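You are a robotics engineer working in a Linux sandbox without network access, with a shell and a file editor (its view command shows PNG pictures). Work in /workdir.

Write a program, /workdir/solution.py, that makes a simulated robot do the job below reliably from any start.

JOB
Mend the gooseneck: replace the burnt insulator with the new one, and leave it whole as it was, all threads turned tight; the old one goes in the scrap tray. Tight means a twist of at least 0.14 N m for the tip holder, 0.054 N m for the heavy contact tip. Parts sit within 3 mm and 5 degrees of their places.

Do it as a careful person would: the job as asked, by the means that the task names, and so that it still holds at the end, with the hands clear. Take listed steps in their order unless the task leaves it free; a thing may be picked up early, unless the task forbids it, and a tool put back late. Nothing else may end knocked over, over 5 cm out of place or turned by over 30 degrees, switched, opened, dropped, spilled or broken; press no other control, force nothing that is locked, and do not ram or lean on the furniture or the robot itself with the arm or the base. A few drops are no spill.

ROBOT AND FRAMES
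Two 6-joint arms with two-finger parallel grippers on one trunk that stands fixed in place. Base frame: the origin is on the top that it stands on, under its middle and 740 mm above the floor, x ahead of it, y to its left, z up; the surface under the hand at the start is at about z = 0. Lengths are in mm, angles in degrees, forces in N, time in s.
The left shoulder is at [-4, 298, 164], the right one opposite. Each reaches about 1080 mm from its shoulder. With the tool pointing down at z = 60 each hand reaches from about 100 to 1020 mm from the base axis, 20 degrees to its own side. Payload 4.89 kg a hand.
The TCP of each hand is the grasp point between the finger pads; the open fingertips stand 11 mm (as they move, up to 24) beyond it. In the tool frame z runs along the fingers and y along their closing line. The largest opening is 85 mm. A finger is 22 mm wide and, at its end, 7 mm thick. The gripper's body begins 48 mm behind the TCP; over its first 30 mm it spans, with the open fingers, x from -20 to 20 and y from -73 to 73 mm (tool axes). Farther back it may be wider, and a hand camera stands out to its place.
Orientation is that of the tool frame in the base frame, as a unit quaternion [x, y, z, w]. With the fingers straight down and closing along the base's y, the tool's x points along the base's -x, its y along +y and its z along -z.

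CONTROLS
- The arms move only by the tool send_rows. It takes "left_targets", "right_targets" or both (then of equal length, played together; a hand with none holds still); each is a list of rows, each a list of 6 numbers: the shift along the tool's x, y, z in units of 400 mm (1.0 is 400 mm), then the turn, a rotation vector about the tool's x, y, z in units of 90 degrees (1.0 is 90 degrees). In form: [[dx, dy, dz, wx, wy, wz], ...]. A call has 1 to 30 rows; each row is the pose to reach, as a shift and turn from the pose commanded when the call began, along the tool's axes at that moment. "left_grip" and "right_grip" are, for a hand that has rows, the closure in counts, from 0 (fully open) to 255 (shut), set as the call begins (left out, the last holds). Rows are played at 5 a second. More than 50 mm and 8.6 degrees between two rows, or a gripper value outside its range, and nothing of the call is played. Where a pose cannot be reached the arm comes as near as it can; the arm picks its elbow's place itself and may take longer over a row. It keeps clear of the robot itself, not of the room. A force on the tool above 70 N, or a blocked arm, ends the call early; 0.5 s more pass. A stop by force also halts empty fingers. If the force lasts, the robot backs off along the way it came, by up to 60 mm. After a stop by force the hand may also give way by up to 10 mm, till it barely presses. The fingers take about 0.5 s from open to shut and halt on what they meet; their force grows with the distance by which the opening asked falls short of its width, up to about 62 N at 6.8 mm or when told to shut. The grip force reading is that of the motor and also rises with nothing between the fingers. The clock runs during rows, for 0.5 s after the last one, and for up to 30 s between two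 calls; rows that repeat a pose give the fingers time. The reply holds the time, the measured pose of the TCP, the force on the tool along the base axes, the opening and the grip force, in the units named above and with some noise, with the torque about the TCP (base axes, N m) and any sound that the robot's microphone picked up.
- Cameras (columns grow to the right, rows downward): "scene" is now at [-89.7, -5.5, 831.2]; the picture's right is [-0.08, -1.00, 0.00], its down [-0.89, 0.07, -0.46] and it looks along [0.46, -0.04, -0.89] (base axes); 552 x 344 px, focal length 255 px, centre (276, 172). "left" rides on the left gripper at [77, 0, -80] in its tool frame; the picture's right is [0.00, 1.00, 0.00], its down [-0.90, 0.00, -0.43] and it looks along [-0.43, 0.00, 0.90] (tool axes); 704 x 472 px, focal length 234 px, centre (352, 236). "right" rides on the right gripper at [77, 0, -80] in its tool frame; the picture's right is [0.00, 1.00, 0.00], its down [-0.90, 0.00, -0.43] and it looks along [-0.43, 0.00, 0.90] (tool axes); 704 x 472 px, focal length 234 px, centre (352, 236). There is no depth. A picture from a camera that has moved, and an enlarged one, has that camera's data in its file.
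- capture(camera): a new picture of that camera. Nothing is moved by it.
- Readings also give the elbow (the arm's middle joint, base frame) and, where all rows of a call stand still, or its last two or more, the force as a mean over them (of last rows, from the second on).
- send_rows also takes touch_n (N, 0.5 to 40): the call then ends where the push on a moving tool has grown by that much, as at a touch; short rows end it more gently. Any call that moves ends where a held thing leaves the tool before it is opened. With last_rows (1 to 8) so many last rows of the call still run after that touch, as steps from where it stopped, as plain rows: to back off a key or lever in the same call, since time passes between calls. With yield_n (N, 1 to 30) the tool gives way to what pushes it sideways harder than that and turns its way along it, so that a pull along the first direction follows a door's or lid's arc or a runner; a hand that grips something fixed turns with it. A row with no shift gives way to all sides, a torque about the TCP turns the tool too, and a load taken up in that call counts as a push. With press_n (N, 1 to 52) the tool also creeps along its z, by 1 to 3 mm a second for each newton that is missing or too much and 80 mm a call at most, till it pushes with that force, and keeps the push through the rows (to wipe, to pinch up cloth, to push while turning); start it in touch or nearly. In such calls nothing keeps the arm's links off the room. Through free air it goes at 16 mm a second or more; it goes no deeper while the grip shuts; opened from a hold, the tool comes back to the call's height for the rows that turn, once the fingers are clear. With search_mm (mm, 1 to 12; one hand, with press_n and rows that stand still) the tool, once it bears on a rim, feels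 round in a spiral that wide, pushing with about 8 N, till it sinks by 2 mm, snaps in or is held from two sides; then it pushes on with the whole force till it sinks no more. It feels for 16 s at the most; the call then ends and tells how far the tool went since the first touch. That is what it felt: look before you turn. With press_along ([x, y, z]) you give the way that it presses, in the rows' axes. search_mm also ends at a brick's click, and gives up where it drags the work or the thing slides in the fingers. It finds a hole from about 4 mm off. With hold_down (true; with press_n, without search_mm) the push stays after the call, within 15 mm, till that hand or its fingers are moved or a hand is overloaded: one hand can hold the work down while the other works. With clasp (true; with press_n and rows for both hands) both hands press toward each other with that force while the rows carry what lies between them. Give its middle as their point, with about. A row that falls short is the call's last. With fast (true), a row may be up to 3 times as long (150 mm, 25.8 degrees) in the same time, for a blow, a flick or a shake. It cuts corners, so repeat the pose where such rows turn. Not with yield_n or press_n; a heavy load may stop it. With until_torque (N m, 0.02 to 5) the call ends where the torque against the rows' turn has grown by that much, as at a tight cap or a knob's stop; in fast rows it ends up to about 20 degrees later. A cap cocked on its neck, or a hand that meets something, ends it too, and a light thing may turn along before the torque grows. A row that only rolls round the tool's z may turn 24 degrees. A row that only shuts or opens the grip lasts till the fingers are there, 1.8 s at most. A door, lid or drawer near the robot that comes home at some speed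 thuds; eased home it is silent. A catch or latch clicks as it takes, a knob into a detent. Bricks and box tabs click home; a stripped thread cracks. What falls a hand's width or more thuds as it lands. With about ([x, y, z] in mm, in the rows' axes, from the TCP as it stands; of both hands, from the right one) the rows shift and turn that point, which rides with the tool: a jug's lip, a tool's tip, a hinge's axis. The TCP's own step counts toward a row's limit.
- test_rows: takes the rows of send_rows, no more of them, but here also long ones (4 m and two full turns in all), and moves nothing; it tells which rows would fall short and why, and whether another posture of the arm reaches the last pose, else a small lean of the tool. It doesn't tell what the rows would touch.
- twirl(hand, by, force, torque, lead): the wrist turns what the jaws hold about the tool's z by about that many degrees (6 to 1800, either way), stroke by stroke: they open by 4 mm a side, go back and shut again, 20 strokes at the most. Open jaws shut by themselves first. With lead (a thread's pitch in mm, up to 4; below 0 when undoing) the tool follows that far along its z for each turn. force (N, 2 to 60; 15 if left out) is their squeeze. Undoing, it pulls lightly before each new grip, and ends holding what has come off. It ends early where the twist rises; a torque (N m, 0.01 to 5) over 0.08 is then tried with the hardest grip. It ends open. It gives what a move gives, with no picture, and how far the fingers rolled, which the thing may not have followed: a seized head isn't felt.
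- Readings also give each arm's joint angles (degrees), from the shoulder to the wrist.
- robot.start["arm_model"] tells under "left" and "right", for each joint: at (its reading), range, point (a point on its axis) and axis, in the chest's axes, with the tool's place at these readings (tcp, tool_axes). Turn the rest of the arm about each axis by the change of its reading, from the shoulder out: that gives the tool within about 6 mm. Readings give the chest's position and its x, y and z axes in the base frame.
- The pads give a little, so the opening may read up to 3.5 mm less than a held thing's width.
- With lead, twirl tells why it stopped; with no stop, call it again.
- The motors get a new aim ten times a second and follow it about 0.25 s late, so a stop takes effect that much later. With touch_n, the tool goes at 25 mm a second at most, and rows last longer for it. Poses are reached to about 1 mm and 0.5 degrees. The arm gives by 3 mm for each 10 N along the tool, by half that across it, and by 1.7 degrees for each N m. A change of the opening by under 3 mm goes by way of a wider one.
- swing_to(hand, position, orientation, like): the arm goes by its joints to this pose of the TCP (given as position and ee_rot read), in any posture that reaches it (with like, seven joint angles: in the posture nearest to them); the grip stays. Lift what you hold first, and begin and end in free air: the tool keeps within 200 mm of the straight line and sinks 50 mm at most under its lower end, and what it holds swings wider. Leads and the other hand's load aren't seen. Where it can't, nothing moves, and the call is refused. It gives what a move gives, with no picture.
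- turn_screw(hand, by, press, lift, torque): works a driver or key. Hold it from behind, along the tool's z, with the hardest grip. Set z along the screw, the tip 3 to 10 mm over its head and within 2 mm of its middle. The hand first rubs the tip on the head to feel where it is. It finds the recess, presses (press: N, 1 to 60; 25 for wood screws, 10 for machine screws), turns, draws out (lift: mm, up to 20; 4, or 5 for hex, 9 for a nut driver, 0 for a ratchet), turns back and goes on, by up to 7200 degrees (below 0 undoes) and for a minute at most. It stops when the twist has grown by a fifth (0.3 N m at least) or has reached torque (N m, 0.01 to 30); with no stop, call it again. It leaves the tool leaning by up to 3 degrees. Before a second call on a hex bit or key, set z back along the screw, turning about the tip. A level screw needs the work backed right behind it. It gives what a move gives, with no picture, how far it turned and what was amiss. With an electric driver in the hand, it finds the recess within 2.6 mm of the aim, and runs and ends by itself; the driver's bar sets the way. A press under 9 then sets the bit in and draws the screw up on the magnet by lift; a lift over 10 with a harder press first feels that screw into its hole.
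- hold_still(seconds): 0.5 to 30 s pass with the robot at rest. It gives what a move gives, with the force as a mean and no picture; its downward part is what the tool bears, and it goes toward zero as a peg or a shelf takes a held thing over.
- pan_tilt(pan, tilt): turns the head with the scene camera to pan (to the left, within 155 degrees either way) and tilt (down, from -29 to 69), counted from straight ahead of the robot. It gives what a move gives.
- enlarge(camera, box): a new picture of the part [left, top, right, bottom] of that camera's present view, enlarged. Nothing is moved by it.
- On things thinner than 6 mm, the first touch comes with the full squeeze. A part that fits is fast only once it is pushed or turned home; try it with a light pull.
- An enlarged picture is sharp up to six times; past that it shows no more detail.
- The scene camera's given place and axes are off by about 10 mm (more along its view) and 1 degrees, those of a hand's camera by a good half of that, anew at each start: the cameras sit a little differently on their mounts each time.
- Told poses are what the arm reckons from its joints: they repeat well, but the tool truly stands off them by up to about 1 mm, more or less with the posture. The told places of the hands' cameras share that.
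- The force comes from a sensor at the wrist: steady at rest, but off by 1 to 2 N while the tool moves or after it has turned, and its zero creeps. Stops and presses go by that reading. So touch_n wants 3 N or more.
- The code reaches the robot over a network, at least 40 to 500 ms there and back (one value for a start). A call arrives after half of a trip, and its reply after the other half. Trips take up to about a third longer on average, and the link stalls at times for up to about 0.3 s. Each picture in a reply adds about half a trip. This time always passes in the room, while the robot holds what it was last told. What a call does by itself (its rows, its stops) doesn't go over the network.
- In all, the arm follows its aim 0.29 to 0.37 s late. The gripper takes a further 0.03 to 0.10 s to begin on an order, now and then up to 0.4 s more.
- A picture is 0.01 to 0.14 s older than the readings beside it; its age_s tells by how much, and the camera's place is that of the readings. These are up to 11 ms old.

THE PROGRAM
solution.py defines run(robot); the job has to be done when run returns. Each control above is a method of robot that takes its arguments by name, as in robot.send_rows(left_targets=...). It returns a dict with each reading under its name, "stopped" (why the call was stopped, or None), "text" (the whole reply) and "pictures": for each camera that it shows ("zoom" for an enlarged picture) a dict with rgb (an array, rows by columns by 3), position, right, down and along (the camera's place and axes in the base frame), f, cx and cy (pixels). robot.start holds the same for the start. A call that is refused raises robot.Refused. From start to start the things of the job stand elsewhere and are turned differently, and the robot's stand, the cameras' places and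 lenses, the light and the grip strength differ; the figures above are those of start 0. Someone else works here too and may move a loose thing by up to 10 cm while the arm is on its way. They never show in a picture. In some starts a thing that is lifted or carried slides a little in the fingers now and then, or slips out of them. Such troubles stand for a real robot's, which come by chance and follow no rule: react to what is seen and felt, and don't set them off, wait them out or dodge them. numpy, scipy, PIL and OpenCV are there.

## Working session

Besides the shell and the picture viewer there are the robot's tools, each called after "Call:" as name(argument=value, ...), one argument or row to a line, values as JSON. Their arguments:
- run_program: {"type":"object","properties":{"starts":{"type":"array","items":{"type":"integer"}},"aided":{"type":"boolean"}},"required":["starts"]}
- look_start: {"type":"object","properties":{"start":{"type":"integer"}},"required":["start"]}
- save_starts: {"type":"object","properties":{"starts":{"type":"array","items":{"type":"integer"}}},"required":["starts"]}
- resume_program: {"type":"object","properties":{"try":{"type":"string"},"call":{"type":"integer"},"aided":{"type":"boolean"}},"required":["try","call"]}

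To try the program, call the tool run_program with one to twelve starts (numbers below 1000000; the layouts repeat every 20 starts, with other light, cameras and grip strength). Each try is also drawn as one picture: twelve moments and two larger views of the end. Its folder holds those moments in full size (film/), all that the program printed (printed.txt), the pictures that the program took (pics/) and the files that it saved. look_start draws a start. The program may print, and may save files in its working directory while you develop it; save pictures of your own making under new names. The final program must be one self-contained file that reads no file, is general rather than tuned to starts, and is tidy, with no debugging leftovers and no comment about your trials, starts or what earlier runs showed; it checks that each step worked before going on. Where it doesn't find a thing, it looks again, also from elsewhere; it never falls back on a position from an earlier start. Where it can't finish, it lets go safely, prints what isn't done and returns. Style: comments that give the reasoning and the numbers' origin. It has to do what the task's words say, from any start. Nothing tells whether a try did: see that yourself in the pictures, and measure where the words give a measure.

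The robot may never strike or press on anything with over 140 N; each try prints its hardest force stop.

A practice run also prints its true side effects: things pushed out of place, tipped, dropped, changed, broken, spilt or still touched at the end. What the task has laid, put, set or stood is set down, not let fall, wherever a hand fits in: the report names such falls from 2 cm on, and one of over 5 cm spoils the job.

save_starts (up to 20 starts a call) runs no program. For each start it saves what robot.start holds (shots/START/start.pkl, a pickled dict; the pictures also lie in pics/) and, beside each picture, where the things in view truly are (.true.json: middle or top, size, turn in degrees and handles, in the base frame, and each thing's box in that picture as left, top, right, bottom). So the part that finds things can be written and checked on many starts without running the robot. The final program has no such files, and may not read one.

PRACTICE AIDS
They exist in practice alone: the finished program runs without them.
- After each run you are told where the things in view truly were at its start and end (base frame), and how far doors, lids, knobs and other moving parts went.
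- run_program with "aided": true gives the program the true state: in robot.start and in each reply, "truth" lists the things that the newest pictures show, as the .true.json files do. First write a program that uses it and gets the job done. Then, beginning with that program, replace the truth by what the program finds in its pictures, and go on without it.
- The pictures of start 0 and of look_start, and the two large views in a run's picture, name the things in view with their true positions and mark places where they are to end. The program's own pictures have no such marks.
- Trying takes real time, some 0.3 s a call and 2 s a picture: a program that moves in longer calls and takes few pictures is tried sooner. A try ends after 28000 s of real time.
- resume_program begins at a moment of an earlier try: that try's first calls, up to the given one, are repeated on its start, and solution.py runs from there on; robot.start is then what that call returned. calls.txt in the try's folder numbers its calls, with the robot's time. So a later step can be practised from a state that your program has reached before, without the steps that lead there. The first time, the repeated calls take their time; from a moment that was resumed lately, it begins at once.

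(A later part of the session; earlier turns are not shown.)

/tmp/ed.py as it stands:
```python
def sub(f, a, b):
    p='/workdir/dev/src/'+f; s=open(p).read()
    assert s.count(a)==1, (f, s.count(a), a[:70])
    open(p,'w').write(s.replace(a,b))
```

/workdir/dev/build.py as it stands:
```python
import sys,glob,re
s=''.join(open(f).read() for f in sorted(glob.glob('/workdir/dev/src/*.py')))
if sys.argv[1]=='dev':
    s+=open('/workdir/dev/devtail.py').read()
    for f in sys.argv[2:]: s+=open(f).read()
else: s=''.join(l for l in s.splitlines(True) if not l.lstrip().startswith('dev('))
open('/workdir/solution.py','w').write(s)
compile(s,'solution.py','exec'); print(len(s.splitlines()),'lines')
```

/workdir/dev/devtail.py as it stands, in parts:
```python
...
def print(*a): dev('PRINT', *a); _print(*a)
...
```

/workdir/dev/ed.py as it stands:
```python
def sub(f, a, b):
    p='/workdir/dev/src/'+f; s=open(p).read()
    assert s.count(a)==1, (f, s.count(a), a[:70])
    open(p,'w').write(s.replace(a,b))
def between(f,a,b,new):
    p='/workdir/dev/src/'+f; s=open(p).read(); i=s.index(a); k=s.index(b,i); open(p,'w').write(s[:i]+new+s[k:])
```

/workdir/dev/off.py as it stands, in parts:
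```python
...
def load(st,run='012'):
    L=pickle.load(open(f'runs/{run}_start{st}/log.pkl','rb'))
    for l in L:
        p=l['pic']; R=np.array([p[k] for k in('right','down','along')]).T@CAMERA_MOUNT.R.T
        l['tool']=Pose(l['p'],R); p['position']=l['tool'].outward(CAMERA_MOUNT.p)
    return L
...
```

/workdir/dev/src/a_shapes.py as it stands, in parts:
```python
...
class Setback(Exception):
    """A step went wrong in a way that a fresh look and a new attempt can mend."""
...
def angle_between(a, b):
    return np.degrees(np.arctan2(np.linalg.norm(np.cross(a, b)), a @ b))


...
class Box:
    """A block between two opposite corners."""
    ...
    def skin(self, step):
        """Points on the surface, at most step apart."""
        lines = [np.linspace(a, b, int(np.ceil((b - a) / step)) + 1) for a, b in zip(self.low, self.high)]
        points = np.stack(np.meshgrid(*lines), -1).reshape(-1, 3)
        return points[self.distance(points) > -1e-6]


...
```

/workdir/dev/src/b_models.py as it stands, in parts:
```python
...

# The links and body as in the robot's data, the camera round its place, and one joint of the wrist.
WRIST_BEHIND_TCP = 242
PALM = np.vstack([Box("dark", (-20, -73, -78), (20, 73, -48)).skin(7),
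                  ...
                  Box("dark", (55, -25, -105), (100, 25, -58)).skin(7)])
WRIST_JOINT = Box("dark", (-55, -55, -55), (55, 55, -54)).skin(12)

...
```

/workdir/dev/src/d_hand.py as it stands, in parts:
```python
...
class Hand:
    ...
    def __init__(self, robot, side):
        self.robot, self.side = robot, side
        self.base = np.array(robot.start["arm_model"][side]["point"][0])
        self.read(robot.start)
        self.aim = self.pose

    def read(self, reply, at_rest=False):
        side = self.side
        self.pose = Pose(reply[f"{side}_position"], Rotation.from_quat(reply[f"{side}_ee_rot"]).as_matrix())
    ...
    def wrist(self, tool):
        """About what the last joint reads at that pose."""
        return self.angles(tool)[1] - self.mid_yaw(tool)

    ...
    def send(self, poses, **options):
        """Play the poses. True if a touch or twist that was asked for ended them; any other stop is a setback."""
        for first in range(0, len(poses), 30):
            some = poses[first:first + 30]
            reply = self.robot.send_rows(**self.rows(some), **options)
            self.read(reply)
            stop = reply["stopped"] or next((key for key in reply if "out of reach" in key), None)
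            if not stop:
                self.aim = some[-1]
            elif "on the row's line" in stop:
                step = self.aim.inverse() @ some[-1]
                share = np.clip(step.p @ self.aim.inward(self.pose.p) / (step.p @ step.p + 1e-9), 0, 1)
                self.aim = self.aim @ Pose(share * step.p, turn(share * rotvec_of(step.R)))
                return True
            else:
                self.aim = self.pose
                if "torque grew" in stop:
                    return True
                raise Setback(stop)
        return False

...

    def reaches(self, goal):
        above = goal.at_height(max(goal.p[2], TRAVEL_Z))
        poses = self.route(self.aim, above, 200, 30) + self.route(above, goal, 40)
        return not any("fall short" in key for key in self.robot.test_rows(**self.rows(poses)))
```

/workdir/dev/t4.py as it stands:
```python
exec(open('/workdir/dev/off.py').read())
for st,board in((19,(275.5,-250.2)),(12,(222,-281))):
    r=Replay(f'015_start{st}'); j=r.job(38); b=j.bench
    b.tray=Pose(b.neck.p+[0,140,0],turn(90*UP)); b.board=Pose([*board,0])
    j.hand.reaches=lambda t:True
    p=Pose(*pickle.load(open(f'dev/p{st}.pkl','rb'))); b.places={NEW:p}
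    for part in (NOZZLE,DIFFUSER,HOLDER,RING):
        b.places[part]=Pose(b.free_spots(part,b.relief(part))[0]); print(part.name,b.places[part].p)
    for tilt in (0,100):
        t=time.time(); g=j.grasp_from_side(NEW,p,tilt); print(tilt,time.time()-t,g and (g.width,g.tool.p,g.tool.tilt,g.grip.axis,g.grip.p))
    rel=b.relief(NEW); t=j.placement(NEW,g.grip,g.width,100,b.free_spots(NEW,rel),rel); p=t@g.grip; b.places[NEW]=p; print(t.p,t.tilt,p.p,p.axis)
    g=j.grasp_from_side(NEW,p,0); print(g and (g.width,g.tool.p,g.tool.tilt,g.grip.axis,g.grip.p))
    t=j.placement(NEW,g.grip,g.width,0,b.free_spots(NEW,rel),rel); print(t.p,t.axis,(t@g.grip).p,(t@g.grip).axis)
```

View /workdir/runs/016_start19/film.png

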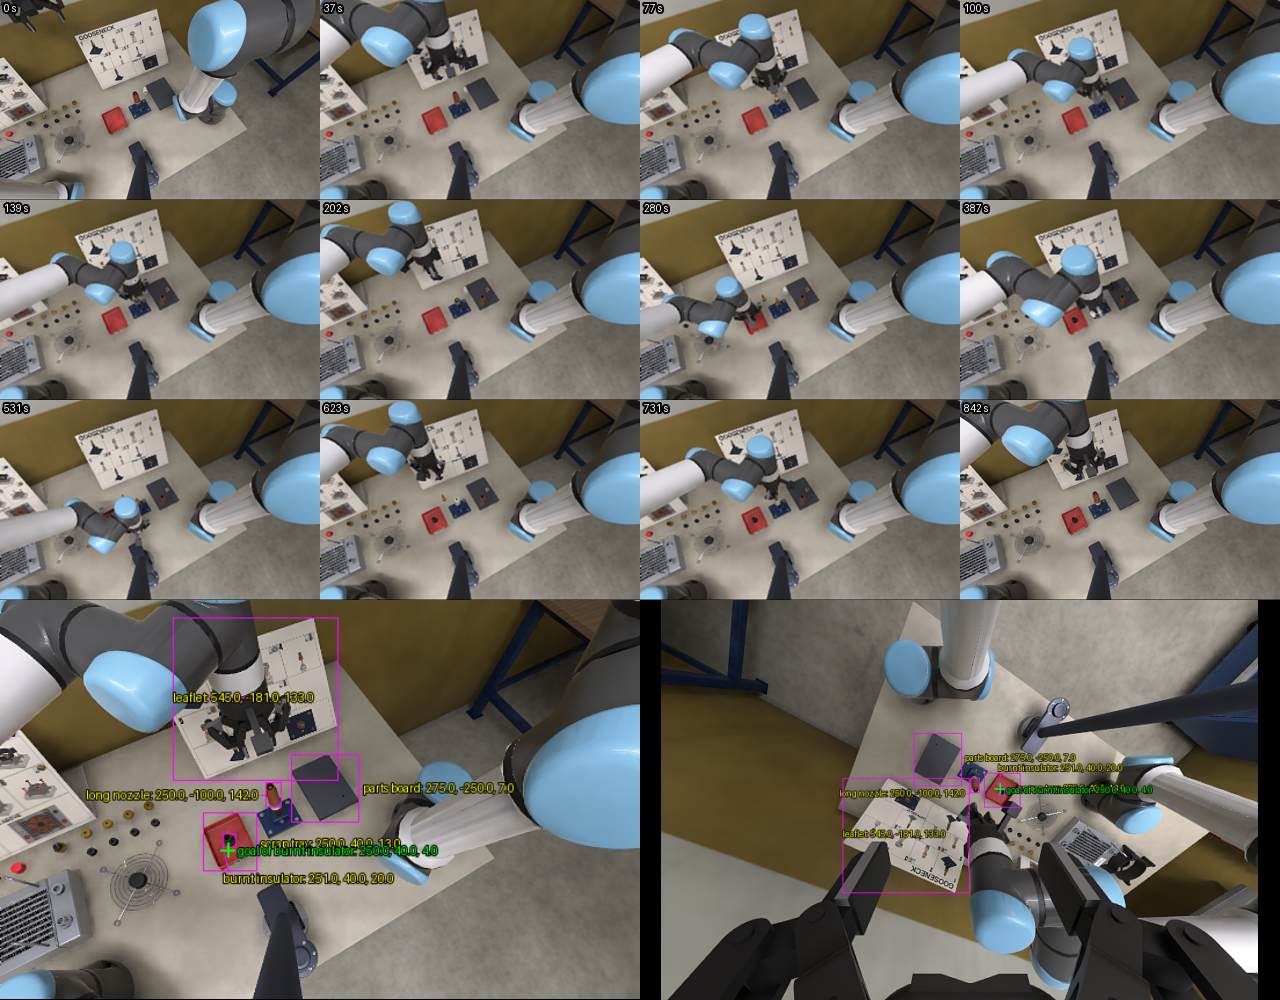

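```bash
cd /workdir && python - <<'E'
import json,glob,collections
T=collections.defaultdict(list)
for f in glob.glob('shots/*/pics/*.true.json'):
    d=json.load(open(f))
    for t in (d if isinstance(d,list) else d.get('things',d)):
        T[t['name']].append(t)
import numpy as np
for k,v in T.items():
    c=np.array([t.get('centre',t.get('top')) for t in v]); print(k,len(v),v[0].get('size'),c.min(0),c.max(0))
E
for s in 5 12 17 19; do grep -hE "seated|tighten|peck|on_neck|snap|stroke|drift" runs/016_start$s/log.txt | cut -c1-110 | awk '{$1="";$2="";print}' | tr '\n' ';' | sed 's/T\[[^;]*;/;/g' | cut -c1-1900; echo; echo; done
```

```text
new insulator 60 [28.0, 28.0, 32.0] [ 147. -246.   13.] [387.  -8.  29.]
nozzle seat ring 54 [31.0, 31.0, 10.0] [ 250. -150.  101.] [300. -50. 101.]
long nozzle 60 [28.0, 28.0, 72.0] [ 250. -150.  142.] [300. -50. 142.]
burnt insulator 51 [28.0, 28.0, 32.0] [ 250. -150.  101.] [300. -50. 101.]
neck scrap 60 [94.0, 114.0] [250. -10.   4.] [300.  90.   4.]
leaflet 60 [420.0, 193.0, 265.0] [ 493. -229.  133.] [615. -33. 133.]
knurled nut 120 [24.0, 24.0, 16.0] [450. 145.   8.] [500. 410.   8.]
rubber spacer 108 [20.0, 20.0, 12.0] [395. 145.   6.] [445. 410.   6.]
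heavy contact tip 30 [11.0, 13.0, 31.0] [ 250. -150.  159.] [300. -50. 159.]
parts board 18 [120.0, 170.0, 13.0] [ 275. -250.    7.] [ 325. -200.    7.]
scrap tray 27 [100.0, 120.0, 25.0] [250. -10.  13.] [300.  90.  13.]
  peck new insulator -0.14 [ 0.12 0.08 84.96];  on_neck new insulator 0.86 [0.47 0.04 0.31] 0.01 ;  peck seat ring 0.03 [-0.05 -0.69 96.23];  on_neck seat ring 0.87 [-0.01 -0.82 0.05] 0.17 ;  peck tip holder 4.46 [ -0.14 -0.2 121.16];  stroke False 3.55 [1.47 0.1 0.03] 0.35;  stroke False 2.35 [ 0.87 -0.2 -0.23] 0.32;  stroke False 1.56 [ 1.17 0.19 -0.1 ] 0.31;  stroke False 0.55 [ 1.17 0.09 -0.17] 0.33;  seated 0.55 -0.19 -11.34;  tighten 0.28 -12.01 17.60;  tighten 0.31 -13.86 17.60;  drift [0.54 0.04 0.1 ] [-0. -0. -0.82];  on_neck tip holder 0.85 [ 0.04 -0.05 -0.44] 0.08 ;  STEP tighten the contact tip;  tighten 0.10 105.93 11.20;  tighten 0.17 105.16 11.20;  peck gas diffuser -0.27 [ 0.01 -0.41 130.63];  on_neck gas diffuser 0.82 [-0.31 -0.25 -0.02] 0.14 ;  peck nozzle 4.85 [ 0.64 -0.12 110.85];  heard snap [300.1, -50.2, 150.5];  snap -0.35;  on_neck nozzle 0.92 [ 0.51 -0.21 -0.49] 0.24 ;


  peck new insulator 0.22 [ 0.34 -0.1 85.32];  on_neck new insulator 0.81 [ 0.43 -0.03 0.25] 0.08 ;  peck seat ring 0.37 [ 0.45 -0.22 96.57];  on_neck seat ring 0.86 [0.33 0.13 0.19] 0.46 ;  peck tip holder 4.81 [ 0.27 -0.07 121.51];  stroke False 3.91 [-0.33 -0.95 0.03] -0.08;  stroke False 2.51 [-0.13 -0.86 -0.43] -0.10;  stroke False 1.81 [ 0.07 -0.96 -0.2 ] -0.10;  stroke False 1.41 [-0.03 -0.66 0.33] -0.10;  seated 0.81 -0.15 -9.36;  tighten 0.17 -10.86 17.60;  tighten 0.21 -12.66 17.60;  tighten 0.30 -14.52 17.60;  on_neck tip holder 0.81 [ 0.01 -0.02 -0.26] 0.08 ;  STEP tighten the contact tip;  tighten 0.08 105.65 11.20;  tighten 0.15 105.24 11.20;  peck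 gas diffuser -0.17 [ -0.16 -0.36 130.73];  on_neck gas diffuser 0.79 [-0.01 -0.29 -0.07] 0.19 ;  peck nozzle 12.95 [ 0.3 -0.07 118.95];  heard snap [300.9, -99.9, 150.7];  snap -0.05;  on_neck nozzle 0.90 [ 1.29 0.18 -0.9 ] 0.19 ;


  peck new insulator 30.17 [ -0.2 -0.51 115.27];  peck new insulator 30.67 [ 0.7 -0.81 115.77];  peck new insulator 29.97 [ -0.22 -0.22 115.07];  peck new insulator 30.07 [ 0.1 0.41 115.17];  peck new insulator 30.57 [ 0.2 -0.71 115.67];  peck new insulator 30.07 [ 0.6 0.31 115.17];  peck new insulator 30.27 [ -0.3 -0.51 115.37];  peck new insulator -0.23 [-0.4 0.01 84.87];  on_neck new insulator 0.82 [ 0.02 -0.25 -0. ] 0.10 ;  peck seat ring 19.88 [ 0.43 -0.64 116.08];  peck seat ring 20.88 [ 1.43 -0.64 117.08];  peck seat ring 0.08 [-0.37 -0.94 96.28];  on_neck seat ring 0.86 [-0.33 -0.83 0.05] 0.03 ;  peck tip holder 4.92 [ -0.05 -0.05 121.62];  stroke False 3.82 [-0.49 -0.16 -0.17] -0.14;  stroke False 2.82 [-0.89 -0.36 -0.23] -0.15;  stroke False 2.12 [-0.69 -0.16 -0. ] -0.15;  stroke False 1.02 [-0.79 -0.26 -0.17] -0.13;  seated 0.42 -0.15 -10.76;  tighten 0.20 -11.82 17.70;  tighten 0.27 -13.79 17.70;  tighten 0.33 -15.78 17.70;  on_neck tip holder 0.80 [-0.09 -0. -0.3 ] 0.12 ;  STEP tighten the contact tip;  tighten 0.06 104.74 11.30;  tighten 0.08 104.38 11.30;  tighten 0.15 103.61 11.30;  peck gas diffuser 18.85 [ 0.35 0.09 149.75];  peck gas diffuser 18.95 [ 0.7 0.2 149.85];  peck gas diffuser -0.15 [ -0.7 0.1 130.75];  on_neck gas diffuser 0.79 [-0.54 0.12 -0.18] 0.11 ;  peck nozzle 5.54 [ -0.29 -0.03 111.54];  heard snap [250.8, -100.0, 150.9];  snap 0.04;  on_neck nozzle 0.89 [ 0.6 -0.15 -0.67] 0.09 ;


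  peck new insulator 30.22 [ -0.07 -0.14 115.32];  peck new insulator 30.92 [ 0.72 0.08 116.02];  peck new insulator 30.22 [ -0.2 -0.05 115.32];  peck new insulator 0.32 [ 0.12 0.28 85.42];  on_neck new insulator 0.78 [-0. 0.19 0.19] 0.09 ;  peck seat ring 0.37 [ 0.25 -0.67 96.57];  on_neck seat ring 0.85 [-0.04 -0.57 0.09] 0.18 ;  peck tip holder 4.80 [ 0.2 0.03 121.5 ];  stroke False 3.70 [-0.56 0.08 -0.17] -0.07;  stroke False 2.60 [-0.06 -0.12 -0.33] -0.09;  stroke False 2.10 [-0.27 -0.12 0.1 ] -0.10;  stroke False 0.80 [ 0.03 -0.03 -0.27] -0.12;  seated 0.30 -0.20 -11.83;  tighten 0.24 -13.32 17.70;  tighten 0.30 -15.04 17.70;  on_neck tip holder 0.81 [ 0.12 -0.02 0.03] 0.05 ;  STEP tighten the contact tip;  tighten 0.11 104.96 11.30;  tighten 0.10 104.71 11.30;  tighten 0.17 103.94 11.30;  peck gas diffuser -0.39 [ 0.51 0.4 130.51];  on_neck gas diffuser 0.77 [-0.06 0.35 0.21] 0.06 ;  peck nozzle 5.40 [ -0.02 0.24 111.4 ];  heard snap [250.3, -100.0, 150.1];  snap -0.40;  on_neck nozzle 0.90 [ 0.43 0.01 -0.66] 0.08 ;
```

```bash
cd /workdir && python - <<'E'
exec(open('/workdir/dev/ed.py').read())
sub('b_models.py','''# The links and body as in the robot's data, the camera round its place, and one joint of the wrist.
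''','''# The links and body as in the robot's data, and the camera round its place.
''')
sub('b_models.py','''WRIST_JOINT = Box("dark", (-55, -55, -55), (55, 55, -54)).skin(12)''','''# The space under a wrist joint: its 60 mm radius, and 55 mm for whatever else is on the bench.
WRIST_JOINT = Box("dark", (-60, -60, -115), (60, 60, -114)).skin(12)''')
sub('d_hand.py','''        self.aim = self.pose

    def read(''','''        self.aim = self.pose
        self.blocked = []

    def read(''')
sub('d_hand.py','''                    return True
                raise Setback(stop)''','''                    return True
                self.blocked.append(some[-1])
                raise Setback(stop)''')
sub('d_hand.py','''    def reaches(self, goal):
''','''    def reaches(self, goal):
        """Whether the arm gets there from above. Where it has once been stopped, it does not try again."""
        if any(np.linalg.norm((goal.p - pose.p)[:2]) < 40 and angle_between(goal.axis, pose.axis) < 15
               for pose in self.blocked if pose.tilt < 160):
            return False
''')
E
python dev/build.py dev; python dev/t4.py
```

```text
1549 lines
nozzle [ 220.24 -220.01   13.  ]
gas diffuser [ 270.24 -280.01   13.  ]
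tip holder [340.24 -50.01   0.  ]
seat ring [340.24  19.99   0.  ]
0 0.5470409393310547 None
100 1.092158555984497 (np.float64(31.6), array([ 338.67, -168.11,   39.53]), np.float64(169.3124507425583), array([0., 1., 0.]), array([ -8.  , -15.8 ,  26.61]))
[ 161.32 -162.4    39.13] 170.00000000001003 [ 181.24 -171.01   15.67] [-0.7   0.7  -0.17]
(20.8, array([ 156.21, -145.98,   27.74]), np.float64(145.00000000001), array([ 0.91,  0.  , -0.42]), array([-22.08,   0.  ,  30.19]))
[ 317.49 -262.76   45.77] [ 0.64  0.64 -0.42] [ 330.24 -250.01   13.  ] [0. 0. 1.]
nozzle [ 270.06 -299.93   13.  ]
gas diffuser [ 200.06 -279.93   13.  ]
tip holder [390.06 -59.93   0.  ]
seat ring [ 390.06 -139.93    0.  ]
0 0.536299467086792 None
100 1.135066270828247 (20.8, array([ 264.11, -173.04,   30.02]), np.float64(179.92741715677946), array([-0.98,  0.  ,  0.17]), array([21.12,  0.  , 14.49]))
[ 386.13 -333.86   30.14] 180.0 [ 401.06 -318.93   15.65] [-0.7  -0.7  -0.17]
(20.8, array([ 376.03, -343.96,   27.71]), np.float64(145.00000000000003), array([ 0.91,  0.  , -0.42]), array([-22.08,   0.  ,  30.19]))
[ 377.31 -342.68   32.77] [ 0.64  0.64 -0.42] [ 390.06 -329.93    0.  ] [0. 0. 1.]
```

Call:
run_program(
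  starts=[23,24,26,27,28,29,30,31,32,33,35,39],
  aided=true,
)

```text
start 23: the program ran to its end; ended at 583 s after 407 calls; force stops 0; side effects: none; picture: runs/017_start23/film.png
truly, at the start (base frame, mm): new insulator middle [244.0, -8.0, 16.0], turned 122.0 degrees; nozzle seat ring middle [300.0, -50.0, 101.0], turned -90.0 degrees; heavy contact tip middle [300.0, -50.0, 159.0], turned -90.0 degrees; long nozzle middle [300.0, -50.0, 142.0], turned -90.0 degrees; neck scrap top [300.0, 90.0, 4.0], turned -90.0 degrees; knurled nut middle [500.0, 245.0, 8.0], turned -90.0 degrees; knurled nut middle [500.0, 300.0, 8.0], turned -90.0 degrees; rubber spacer middle [445.0, 245.0, 6.0], turned -90.0 degrees; rubber spacer middle [445.0, 300.0, 6.0], turned -90.0 degrees; leaflet middle [583.0, -94.0, 133.0], turned -82.0 degrees; knurled nut middle [500.0, 355.0, 8.0], turned -90.0 degrees; rubber spacer middle [445.0, 355.0, 6.0], turned -90.0 degrees; knurled nut middle [500.0, 410.0, 8.0], turned -90.0 degrees; rubber spacer middle [445.0, 410.0, 6.0], turned -90.0 degrees; fan guard middle [315.0, 325.0, 9.0], turned -90.0 degrees; scrap tray middle [300.0, 90.0, 13.0], turned -90.0 degrees
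truly, at the end (base frame, mm): long nozzle middle [300.0, -50.0, 142.0], turned -88.0 degrees; burnt insulator middle [300.0, 90.0, 20.0], turned -90.0 degrees; neck scrap top [300.0, 90.0, 4.0], turned -90.0 degrees; scrap tray middle [300.0, 90.0, 13.0], turned -90.0 degrees; parts board middle [325.0, -200.0, 7.0], turned -90.0 degrees; leaflet middle [583.0, -94.0, 133.0], turned -82.0 degrees
The gooseneck is mended and the burnt insulator is in the scrap tray.

start 24: the program ran to its end; ended at 666 s after 414 calls; force stops 0; side effects: none; picture: runs/017_start24/film.png
truly, at the start (base frame, mm): new insulator middle [147.0, -195.0, 16.0], turned -27.0 degrees; nozzle seat ring middle [250.0, -150.0, 101.0], turned -90.0 degrees; heavy contact tip middle [250.0, -150.0, 159.0], turned -90.0 degrees; long nozzle middle [250.0, -150.0, 142.0], turned -90.0 degrees; burnt insulator middle [250.0, -150.0, 101.0], turned -90.0 degrees; neck scrap top [250.0, -10.0, 4.0], turned -90.0 degrees; leaflet middle [502.0, -114.0, 133.0], turned -90.0 degrees; knurled nut middle [450.0, 145.0, 8.0], turned -90.0 degrees; rubber spacer middle [395.0, 145.0, 6.0], turned -90.0 degrees
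truly, at the end (base frame, mm): nozzle seat ring middle [250.0, -150.0, 101.0], turned -88.0 degrees; long nozzle middle [250.0, -150.0, 142.0], turned -80.0 degrees; burnt insulator middle [251.0, -10.0, 20.0], turned -79.0 degrees; neck scrap top [250.0, -10.0, 4.0], turned -90.0 degrees; leaflet middle [502.0, -114.0, 133.0], turned -90.0 degrees; scrap tray middle [250.0, -10.0, 13.0], turned -90.0 degrees; parts board middle [275.0, -300.0, 7.0], turned -90.0 degrees
The gooseneck is mended and the burnt insulator is in the scrap tray.

start 26: the program ran to its end; ended at 693 s after 407 calls; force stops 0; side effects: none; picture: runs/017_start26/film.png
truly, at the start (base frame, mm): new insulator middle [306.0, -97.0, 24.0], turned 145.0 degrees; nozzle seat ring middle [300.0, -50.0, 101.0], turned -90.0 degrees; heavy contact tip middle [300.0, -50.0, 159.0], turned -90.0 degrees; long nozzle middle [300.0, -50.0, 142.0], turned -90.0 degrees; burnt insulator middle [300.0, -50.0, 101.0], turned -90.0 degrees; neck scrap top [300.0, 90.0, 4.0], turned -90.0 degrees; leaflet middle [584.0, -94.0, 133.0], turned -101.0 degrees; parts board middle [325.0, -200.0, 7.0], turned -90.0 degrees
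truly, at the end (base frame, mm): nozzle seat ring middle [300.0, -50.0, 101.0], turned -105.0 degrees; heavy contact tip middle [300.0, -50.0, 159.0], turned 26.0 degrees; long nozzle middle [300.0, -50.0, 142.0], turned -88.0 degrees; burnt insulator middle [303.0, 90.0, 20.0], turned -90.0 degrees; neck scrap top [300.0, 90.0, 4.0], turned -90.0 degrees; scrap tray middle [300.0, 90.0, 13.0], turned -90.0 degrees; parts board middle [325.0, -200.0, 7.0], turned -90.0 degrees; leaflet middle [584.0, -94.0, 133.0], turned -101.0 degrees
The gooseneck is mended and the burnt insulator is in the scrap tray.

start 27: the program ran to its end; ended at 653 s after 450 calls; force stops 0; side effects: none; picture: runs/017_start27/film.png
truly, at the start (base frame, mm): new insulator middle [291.0, -97.0, 24.0], turned -74.0 degrees; nozzle seat ring middle [300.0, -50.0, 101.0], turned -90.0 degrees; heavy contact tip middle [300.0, -50.0, 159.0], turned -90.0 degrees; long nozzle middle [300.0, -50.0, 142.0], turned -90.0 degrees; burnt insulator middle [300.0, -50.0, 101.0], turned -90.0 degrees; neck scrap top [300.0, 90.0, 4.0], turned -90.0 degrees; leaflet middle [567.0, -98.0, 133.0], turned -78.0 degrees; rubber spacer middle [445.0, 245.0, 6.0], turned -90.0 degrees; knurled nut middle [500.0, 245.0, 8.0], turned -90.0 degrees
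truly, at the end (base frame, mm): nozzle seat ring middle [300.0, -50.0, 101.0], turned -100.0 degrees; heavy contact tip middle [300.0, -50.0, 159.0], turned 25.0 degrees; long nozzle middle [300.0, -50.0, 142.0], turned -88.0 degrees; burnt insulator middle [302.0, 90.0, 20.0], turned -90.0 degrees; neck scrap top [300.0, 90.0, 4.0], turned -90.0 degrees; scrap tray middle [300.0, 90.0, 13.0], turned -90.0 degrees; parts board middle [325.0, -200.0, 7.0], turned -90.0 degrees; leaflet middle [567.0, -98.0, 133.0], turned -78.0 degrees
Setback: the nozzle is not on its seat
The gooseneck is mended and the burnt insulator is in the scrap tray.

start 28: the program ran to its end; ended at 700 s after 418 calls; force stops 0; side effects: none; picture: runs/017_start28/film.png
truly, at the start (base frame, mm): new insulator middle [242.0, -62.0, 26.0], turned -97.0 degrees; nozzle seat ring middle [250.0, -100.0, 101.0], turned -90.0 degrees; long nozzle middle [250.0, -100.0, 142.0], turned -90.0 degrees; burnt insulator middle [250.0, -100.0, 101.0], turned -90.0 degrees; neck scrap top [250.0, 40.0, 4.0], turned -90.0 degrees; leaflet middle [546.0, -131.0, 133.0], turned -91.0 degrees; knurled nut middle [450.0, 195.0, 8.0], turned -90.0 degrees; rubber spacer middle [395.0, 195.0, 6.0], turned -90.0 degrees; knurled nut middle [450.0, 250.0, 8.0], turned -90.0 degrees; rubber spacer middle [395.0, 250.0, 6.0], turned -90.0 degrees; knurled nut middle [450.0, 305.0, 8.0], turned -90.0 degrees; scrap tray middle [250.0, 40.0, 13.0], turned -90.0 degrees; rubber spacer middle [395.0, 305.0, 6.0], turned -90.0 degrees; knurled nut middle [450.0, 360.0, 8.0], turned -90.0 degrees; fan guard middle [265.0, 275.0, 9.0], turned -90.0 degrees; rubber spacer middle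 [395.0, 360.0, 6.0], turned -90.0 degrees
truly, at the end (base frame, mm): new insulator middle [250.0, -100.0, 101.0], turned -17.0 degrees; nozzle seat ring middle [251.0, -100.0, 101.0], turned -96.0 degrees; long nozzle middle [251.0, -100.0, 142.0], turned -75.0 degrees; burnt insulator middle [251.0, 40.0, 20.0], turned -79.0 degrees; neck scrap top [250.0, 40.0, 4.0], turned -90.0 degrees; scrap tray middle [250.0, 40.0, 13.0], turned -90.0 degrees; parts board middle [275.0, -250.0, 7.0], turned -90.0 degrees; leaflet middle [546.0, -131.0, 133.0], turned -91.0 degrees
The gooseneck is mended and the burnt insulator is in the scrap tray.

start 29: the program ran to its end; ended at 629 s after 411 calls; force stops 0; side effects: none; picture: runs/017_start29/film.png
truly, at the start (base frame, mm): new insulator middle [373.0, -135.0, 16.0], turned -157.0 degrees; nozzle seat ring middle [300.0, -150.0, 101.0], turned -90.0 degrees; heavy contact tip middle [300.0, -150.0, 159.0], turned -90.0 degrees; long nozzle middle [300.0, -150.0, 142.0], turned -90.0 degrees; burnt insulator middle [300.0, -150.0, 101.0], turned -90.0 degrees; neck scrap top [300.0, -10.0, 4.0], turned -90.0 degrees; leaflet middle [613.0, -173.0, 133.0], turned -94.0 degrees; knurled nut middle [500.0, 145.0, 8.0], turned -90.0 degrees; rubber spacer middle [445.0, 145.0, 6.0], turned -90.0 degrees; scrap tray middle [300.0, -10.0, 13.0], turned -90.0 degrees; knurled nut middle [500.0, 200.0, 8.0], turned -90.0 degrees; rubber spacer middle [445.0, 200.0, 6.0], turned -90.0 degrees
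truly, at the end (base frame, mm): new insulator middle [300.0, -150.0, 101.0], turned -129.0 degrees; nozzle seat ring middle [300.0, -150.0, 101.0], turned -111.0 degrees; heavy contact tip middle [300.0, -150.0, 159.0], turned 18.0 degrees; long nozzle middle [301.0, -150.0, 142.0], turned -85.0 degrees; burnt insulator middle [301.0, -11.0, 20.0], turned -107.0 degrees; neck scrap top [300.0, -10.0, 4.0], turned -90.0 degrees; scrap tray middle [300.0, -10.0, 13.0], turned -90.0 degrees; parts board middle [325.0, -300.0, 7.0], turned -90.0 degrees; leaflet middle [613.0, -173.0, 133.0], turned -94.0 degrees
The gooseneck is mended and the burnt insulator is in the scrap tray.

start 30: the program ran to its end; ended at 752 s after 454 calls; force stops 0; side effects: none; picture: runs/017_start30/film.png
truly, at the start (base frame, mm): new insulator middle [318.0, -98.0, 16.0], turned 41.0 degrees; nozzle seat ring middle [250.0, -100.0, 101.0], turned -90.0 degrees; long nozzle middle [250.0, -100.0, 142.0], turned -90.0 degrees; burnt insulator middle [250.0, -100.0, 101.0], turned -90.0 degrees; neck scrap top [250.0, 40.0, 4.0], turned -90.0 degrees; leaflet middle [540.0, -229.0, 133.0], turned -85.0 degrees; knurled nut middle [450.0, 195.0, 8.0], turned -90.0 degrees; rubber spacer middle [395.0, 195.0, 6.0], turned -90.0 degrees; knurled nut middle [450.0, 250.0, 8.0], turned -90.0 degrees; rubber spacer middle [395.0, 250.0, 6.0], turned -90.0 degrees; scrap tray middle [250.0, 40.0, 13.0], turned -90.0 degrees; knurled nut middle [450.0, 305.0, 8.0], turned -90.0 degrees; rubber spacer middle [395.0, 305.0, 6.0], turned -90.0 degrees
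truly, at the end (base frame, mm): new insulator middle [250.0, -100.0, 101.0], turned -9.0 degrees; nozzle seat ring middle [250.0, -99.0, 101.0], turned -96.0 degrees; long nozzle middle [249.0, -100.0, 142.0], turned -78.0 degrees; burnt insulator middle [252.0, 39.0, 20.0], turned -79.0 degrees; neck scrap top [250.0, 40.0, 4.0], turned -90.0 degrees; scrap tray middle [250.0, 40.0, 13.0], turned -90.0 degrees; parts board middle [275.0, -250.0, 7.0], turned -90.0 degrees; leaflet middle [540.0, -229.0, 133.0], turned -85.0 degrees
Setback: the nozzle is not on its seat
The gooseneck is mended and the burnt insulator is in the scrap tray.

start 31: the program ran to its end; ended at 706 s after 416 calls; force stops 0; side effects: none; picture: runs/017_start31/film.png
truly, at the start (base frame, mm): new insulator middle [285.0, -57.0, 27.0], turned 41.0 degrees; nozzle seat ring middle [300.0, -100.0, 101.0], turned -90.0 degrees; heavy contact tip middle [300.0, -100.0, 159.0], turned -90.0 degrees; long nozzle middle [300.0, -100.0, 142.0], turned -90.0 degrees; burnt insulator middle [300.0, -100.0, 101.0], turned -90.0 degrees; neck scrap top [300.0, 40.0, 4.0], turned -90.0 degrees; parts board middle [325.0, -250.0, 7.0], turned -90.0 degrees; leaflet middle [588.0, -101.0, 133.0], turned -88.0 degrees
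truly, at the end (base frame, mm): new insulator middle [300.0, -100.0, 101.0], turned 107.0 degrees; nozzle seat ring middle [300.0, -100.0, 101.0], turned -103.0 degrees; heavy contact tip middle [300.0, -100.0, 159.0], turned 23.0 degrees; long nozzle middle [301.0, -100.0, 142.0], turned -99.0 degrees; burnt insulator middle [300.0, 39.0, 20.0], turned -90.0 degrees; neck scrap top [300.0, 40.0, 4.0], turned -90.0 degrees; scrap tray middle [300.0, 40.0, 13.0], turned -90.0 degrees; parts board middle [325.0, -250.0, 7.0], turned -90.0 degrees; leaflet middle [588.0, -101.0, 133.0], turned -88.0 degrees
The gooseneck is mended and the burnt insulator is in the scrap tray.

start 32: the program ran to its end; ended at 712 s after 518 calls; force stops 0; side effects: none; picture: runs/017_start32/film.png
truly, at the start (base frame, mm): new insulator middle [264.0, -179.0, 13.0], turned -174.0 degrees; nozzle seat ring middle [300.0, -100.0, 101.0], turned -90.0 degrees; heavy contact tip middle [300.0, -100.0, 159.0], turned -90.0 degrees; long nozzle middle [300.0, -100.0, 142.0], turned -90.0 degrees; burnt insulator middle [300.0, -100.0, 101.0], turned -90.0 degrees; neck scrap top [300.0, 40.0, 4.0], turned -90.0 degrees; leaflet middle [607.0, -189.0, 133.0], turned -93.0 degrees; knurled nut middle [500.0, 195.0, 8.0], turned -90.0 degrees; rubber spacer middle [445.0, 195.0, 6.0], turned -90.0 degrees; scrap tray middle [300.0, 40.0, 13.0], turned -90.0 degrees; knurled nut middle [500.0, 250.0, 8.0], turned -90.0 degrees; rubber spacer middle [445.0, 250.0, 6.0], turned -90.0 degrees
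truly, at the end (base frame, mm): new insulator middle [300.0, -100.0, 101.0], turned -74.0 degrees; nozzle seat ring middle [300.0, -101.0, 101.0], turned -92.0 degrees; heavy contact tip middle [300.0, -100.0, 159.0], turned 22.0 degrees; long nozzle middle [300.0, -100.0, 142.0], turned -81.0 degrees; burnt insulator middle [300.0, 38.0, 20.0], turned -90.0 degrees; neck scrap top [300.0, 40.0, 4.0], turned -90.0 degrees; scrap tray middle [300.0, 40.0, 13.0], turned -90.0 degrees; parts board middle [222.0, -281.0, 7.0], turned -88.0 degrees; leaflet middle [607.0, -189.0, 133.0], turned -93.0 degrees
The gooseneck is mended and the burnt insulator is in the scrap tray.

start 33: the program ran to its end; ended at 675 s after 458 calls; force stops 0; side effects: none; picture: runs/017_start33/film.png
truly, at the start (base frame, mm): new insulator middle [355.0, -21.0, 16.0], turned 103.0 degrees; long nozzle middle [300.0, -50.0, 142.0], turned -90.0 degrees; neck scrap top [300.0, 90.0, 4.0], turned -90.0 degrees; leaflet middle [562.0, -33.0, 133.0], turned -80.0 degrees; knurled nut middle [500.0, 245.0, 8.0], turned -90.0 degrees; rubber spacer middle [445.0, 245.0, 6.0], turned -90.0 degrees; knurled nut middle [500.0, 300.0, 8.0], turned -90.0 degrees; rubber spacer middle [445.0, 300.0, 6.0], turned -90.0 degrees; knurled nut middle [500.0, 355.0, 8.0], turned -90.0 degrees; rubber spacer middle [445.0, 355.0, 6.0], turned -90.0 degrees; knurled nut middle [500.0, 410.0, 8.0], turned -90.0 degrees; scrap tray middle [300.0, 90.0, 13.0], turned -90.0 degrees; rubber spacer middle [445.0, 410.0, 6.0], turned -90.0 degrees; fan guard middle [315.0, 325.0, 9.0], turned -90.0 degrees; parts board middle [325.0, -200.0, 7.0], turned -90.0 degrees
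truly, at the end (base frame, mm): new insulator middle [300.0, -50.0, 101.0], turned 120.0 degrees; long nozzle middle [301.0, -50.0, 142.0], turned -89.0 degrees; burnt insulator middle [300.0, 90.0, 20.0], turned -90.0 degrees; neck scrap top [300.0, 90.0, 4.0], turned -90.0 degrees; scrap tray middle [300.0, 90.0, 13.0], turned -90.0 degrees; leaflet middle [562.0, -33.0, 133.0], turned -80.0 degrees; parts board middle [325.0, -200.0, 7.0], turned -90.0 degrees
Setback: stopped in row 8 (left hand): the held thing left the tool; the commanded pose is now the measured one
The gooseneck is mended and the burnt insulator is in the scrap tray.

start 35: the program ran to its end; ended at 639 s after 411 calls; force stops 0; side effects: none; picture: runs/017_start35/film.png
truly, at the start (base frame, mm): new insulator middle [154.0, -161.0, 16.0], turned -168.0 degrees; nozzle seat ring middle [250.0, -50.0, 101.0], turned -90.0 degrees; long nozzle middle [250.0, -50.0, 142.0], turned -90.0 degrees; burnt insulator middle [250.0, -50.0, 101.0], turned -90.0 degrees; neck scrap top [250.0, 90.0, 4.0], turned -90.0 degrees; leaflet middle [514.0, -123.0, 133.0], turned -85.0 degrees; knurled nut middle [450.0, 245.0, 8.0], turned -90.0 degrees; parts board middle [275.0, -200.0, 7.0], turned -90.0 degrees; rubber spacer middle [395.0, 245.0, 6.0], turned -90.0 degrees; scrap tray middle [250.0, 90.0, 13.0], turned -90.0 degrees
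truly, at the end (base frame, mm): nozzle seat ring middle [250.0, -50.0, 101.0], turned -104.0 degrees; long nozzle middle [251.0, -50.0, 142.0], turned -93.0 degrees; burnt insulator middle [250.0, 90.0, 20.0], turned -90.0 degrees; neck scrap top [250.0, 90.0, 4.0], turned -90.0 degrees; scrap tray middle [250.0, 90.0, 13.0], turned -90.0 degrees; parts board middle [275.0, -200.0, 7.0], turned -90.0 degrees; leaflet middle [514.0, -123.0, 133.0], turned -85.0 degrees
The gooseneck is mended and the burnt insulator is in the scrap tray.

start 39: the program ran to its end; ended at 753 s after 522 calls; force stops 0; side effects: none; picture: runs/017_start39/film.png
truly, at the start (base frame, mm): new insulator middle [331.0, -174.0, 13.0], turned 70.0 degrees; long nozzle middle [250.0, -100.0, 142.0], turned -90.0 degrees; burnt insulator middle [250.0, -100.0, 101.0], turned -90.0 degrees; neck scrap top [250.0, 40.0, 4.0], turned -90.0 degrees; leaflet middle [545.0, -181.0, 133.0], turned -92.0 degrees; knurled nut middle [450.0, 195.0, 8.0], turned -90.0 degrees; rubber spacer middle [395.0, 195.0, 6.0], turned -90.0 degrees; knurled nut middle [450.0, 250.0, 8.0], turned -90.0 degrees; rubber spacer middle [395.0, 250.0, 6.0], turned -90.0 degrees
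truly, at the end (base frame, mm): new insulator middle [250.0, -100.0, 101.0], turned -35.0 degrees; long nozzle middle [250.0, -100.0, 142.0], turned -77.0 degrees; burnt insulator middle [249.0, 40.0, 20.0], turned -75.0 degrees; neck scrap top [250.0, 40.0, 4.0], turned -90.0 degrees; scrap tray middle [250.0, 40.0, 13.0], turned -90.0 degrees; parts board middle [275.0, -250.0, 7.0], turned -90.0 degrees; leaflet middle [545.0, -181.0, 133.0], turned -92.0 degrees
The gooseneck is mended and the burnt insulator is in the scrap tray.
```

```bash
cd /workdir; ls; ls runs | tail -20; wc -l dev/src/*
```

```text
dev
pics
runs
shots
solution.py
start0
015_start12
015_start17
015_start19
015_start5
016_start12
016_start17
016_start19
016_start5
017_start23
017_start24
017_start26
017_start27
017_start28
017_start29
017_start30
017_start31
017_start32
017_start33
017_start35
017_start39
  206 dev/src/a_shapes.py
  118 dev/src/b_models.py
  213 dev/src/c_vision.py
  141 dev/src/d_hand.py
  365 dev/src/e_bench.py
  475 dev/src/f_job.py
 1518 total
```

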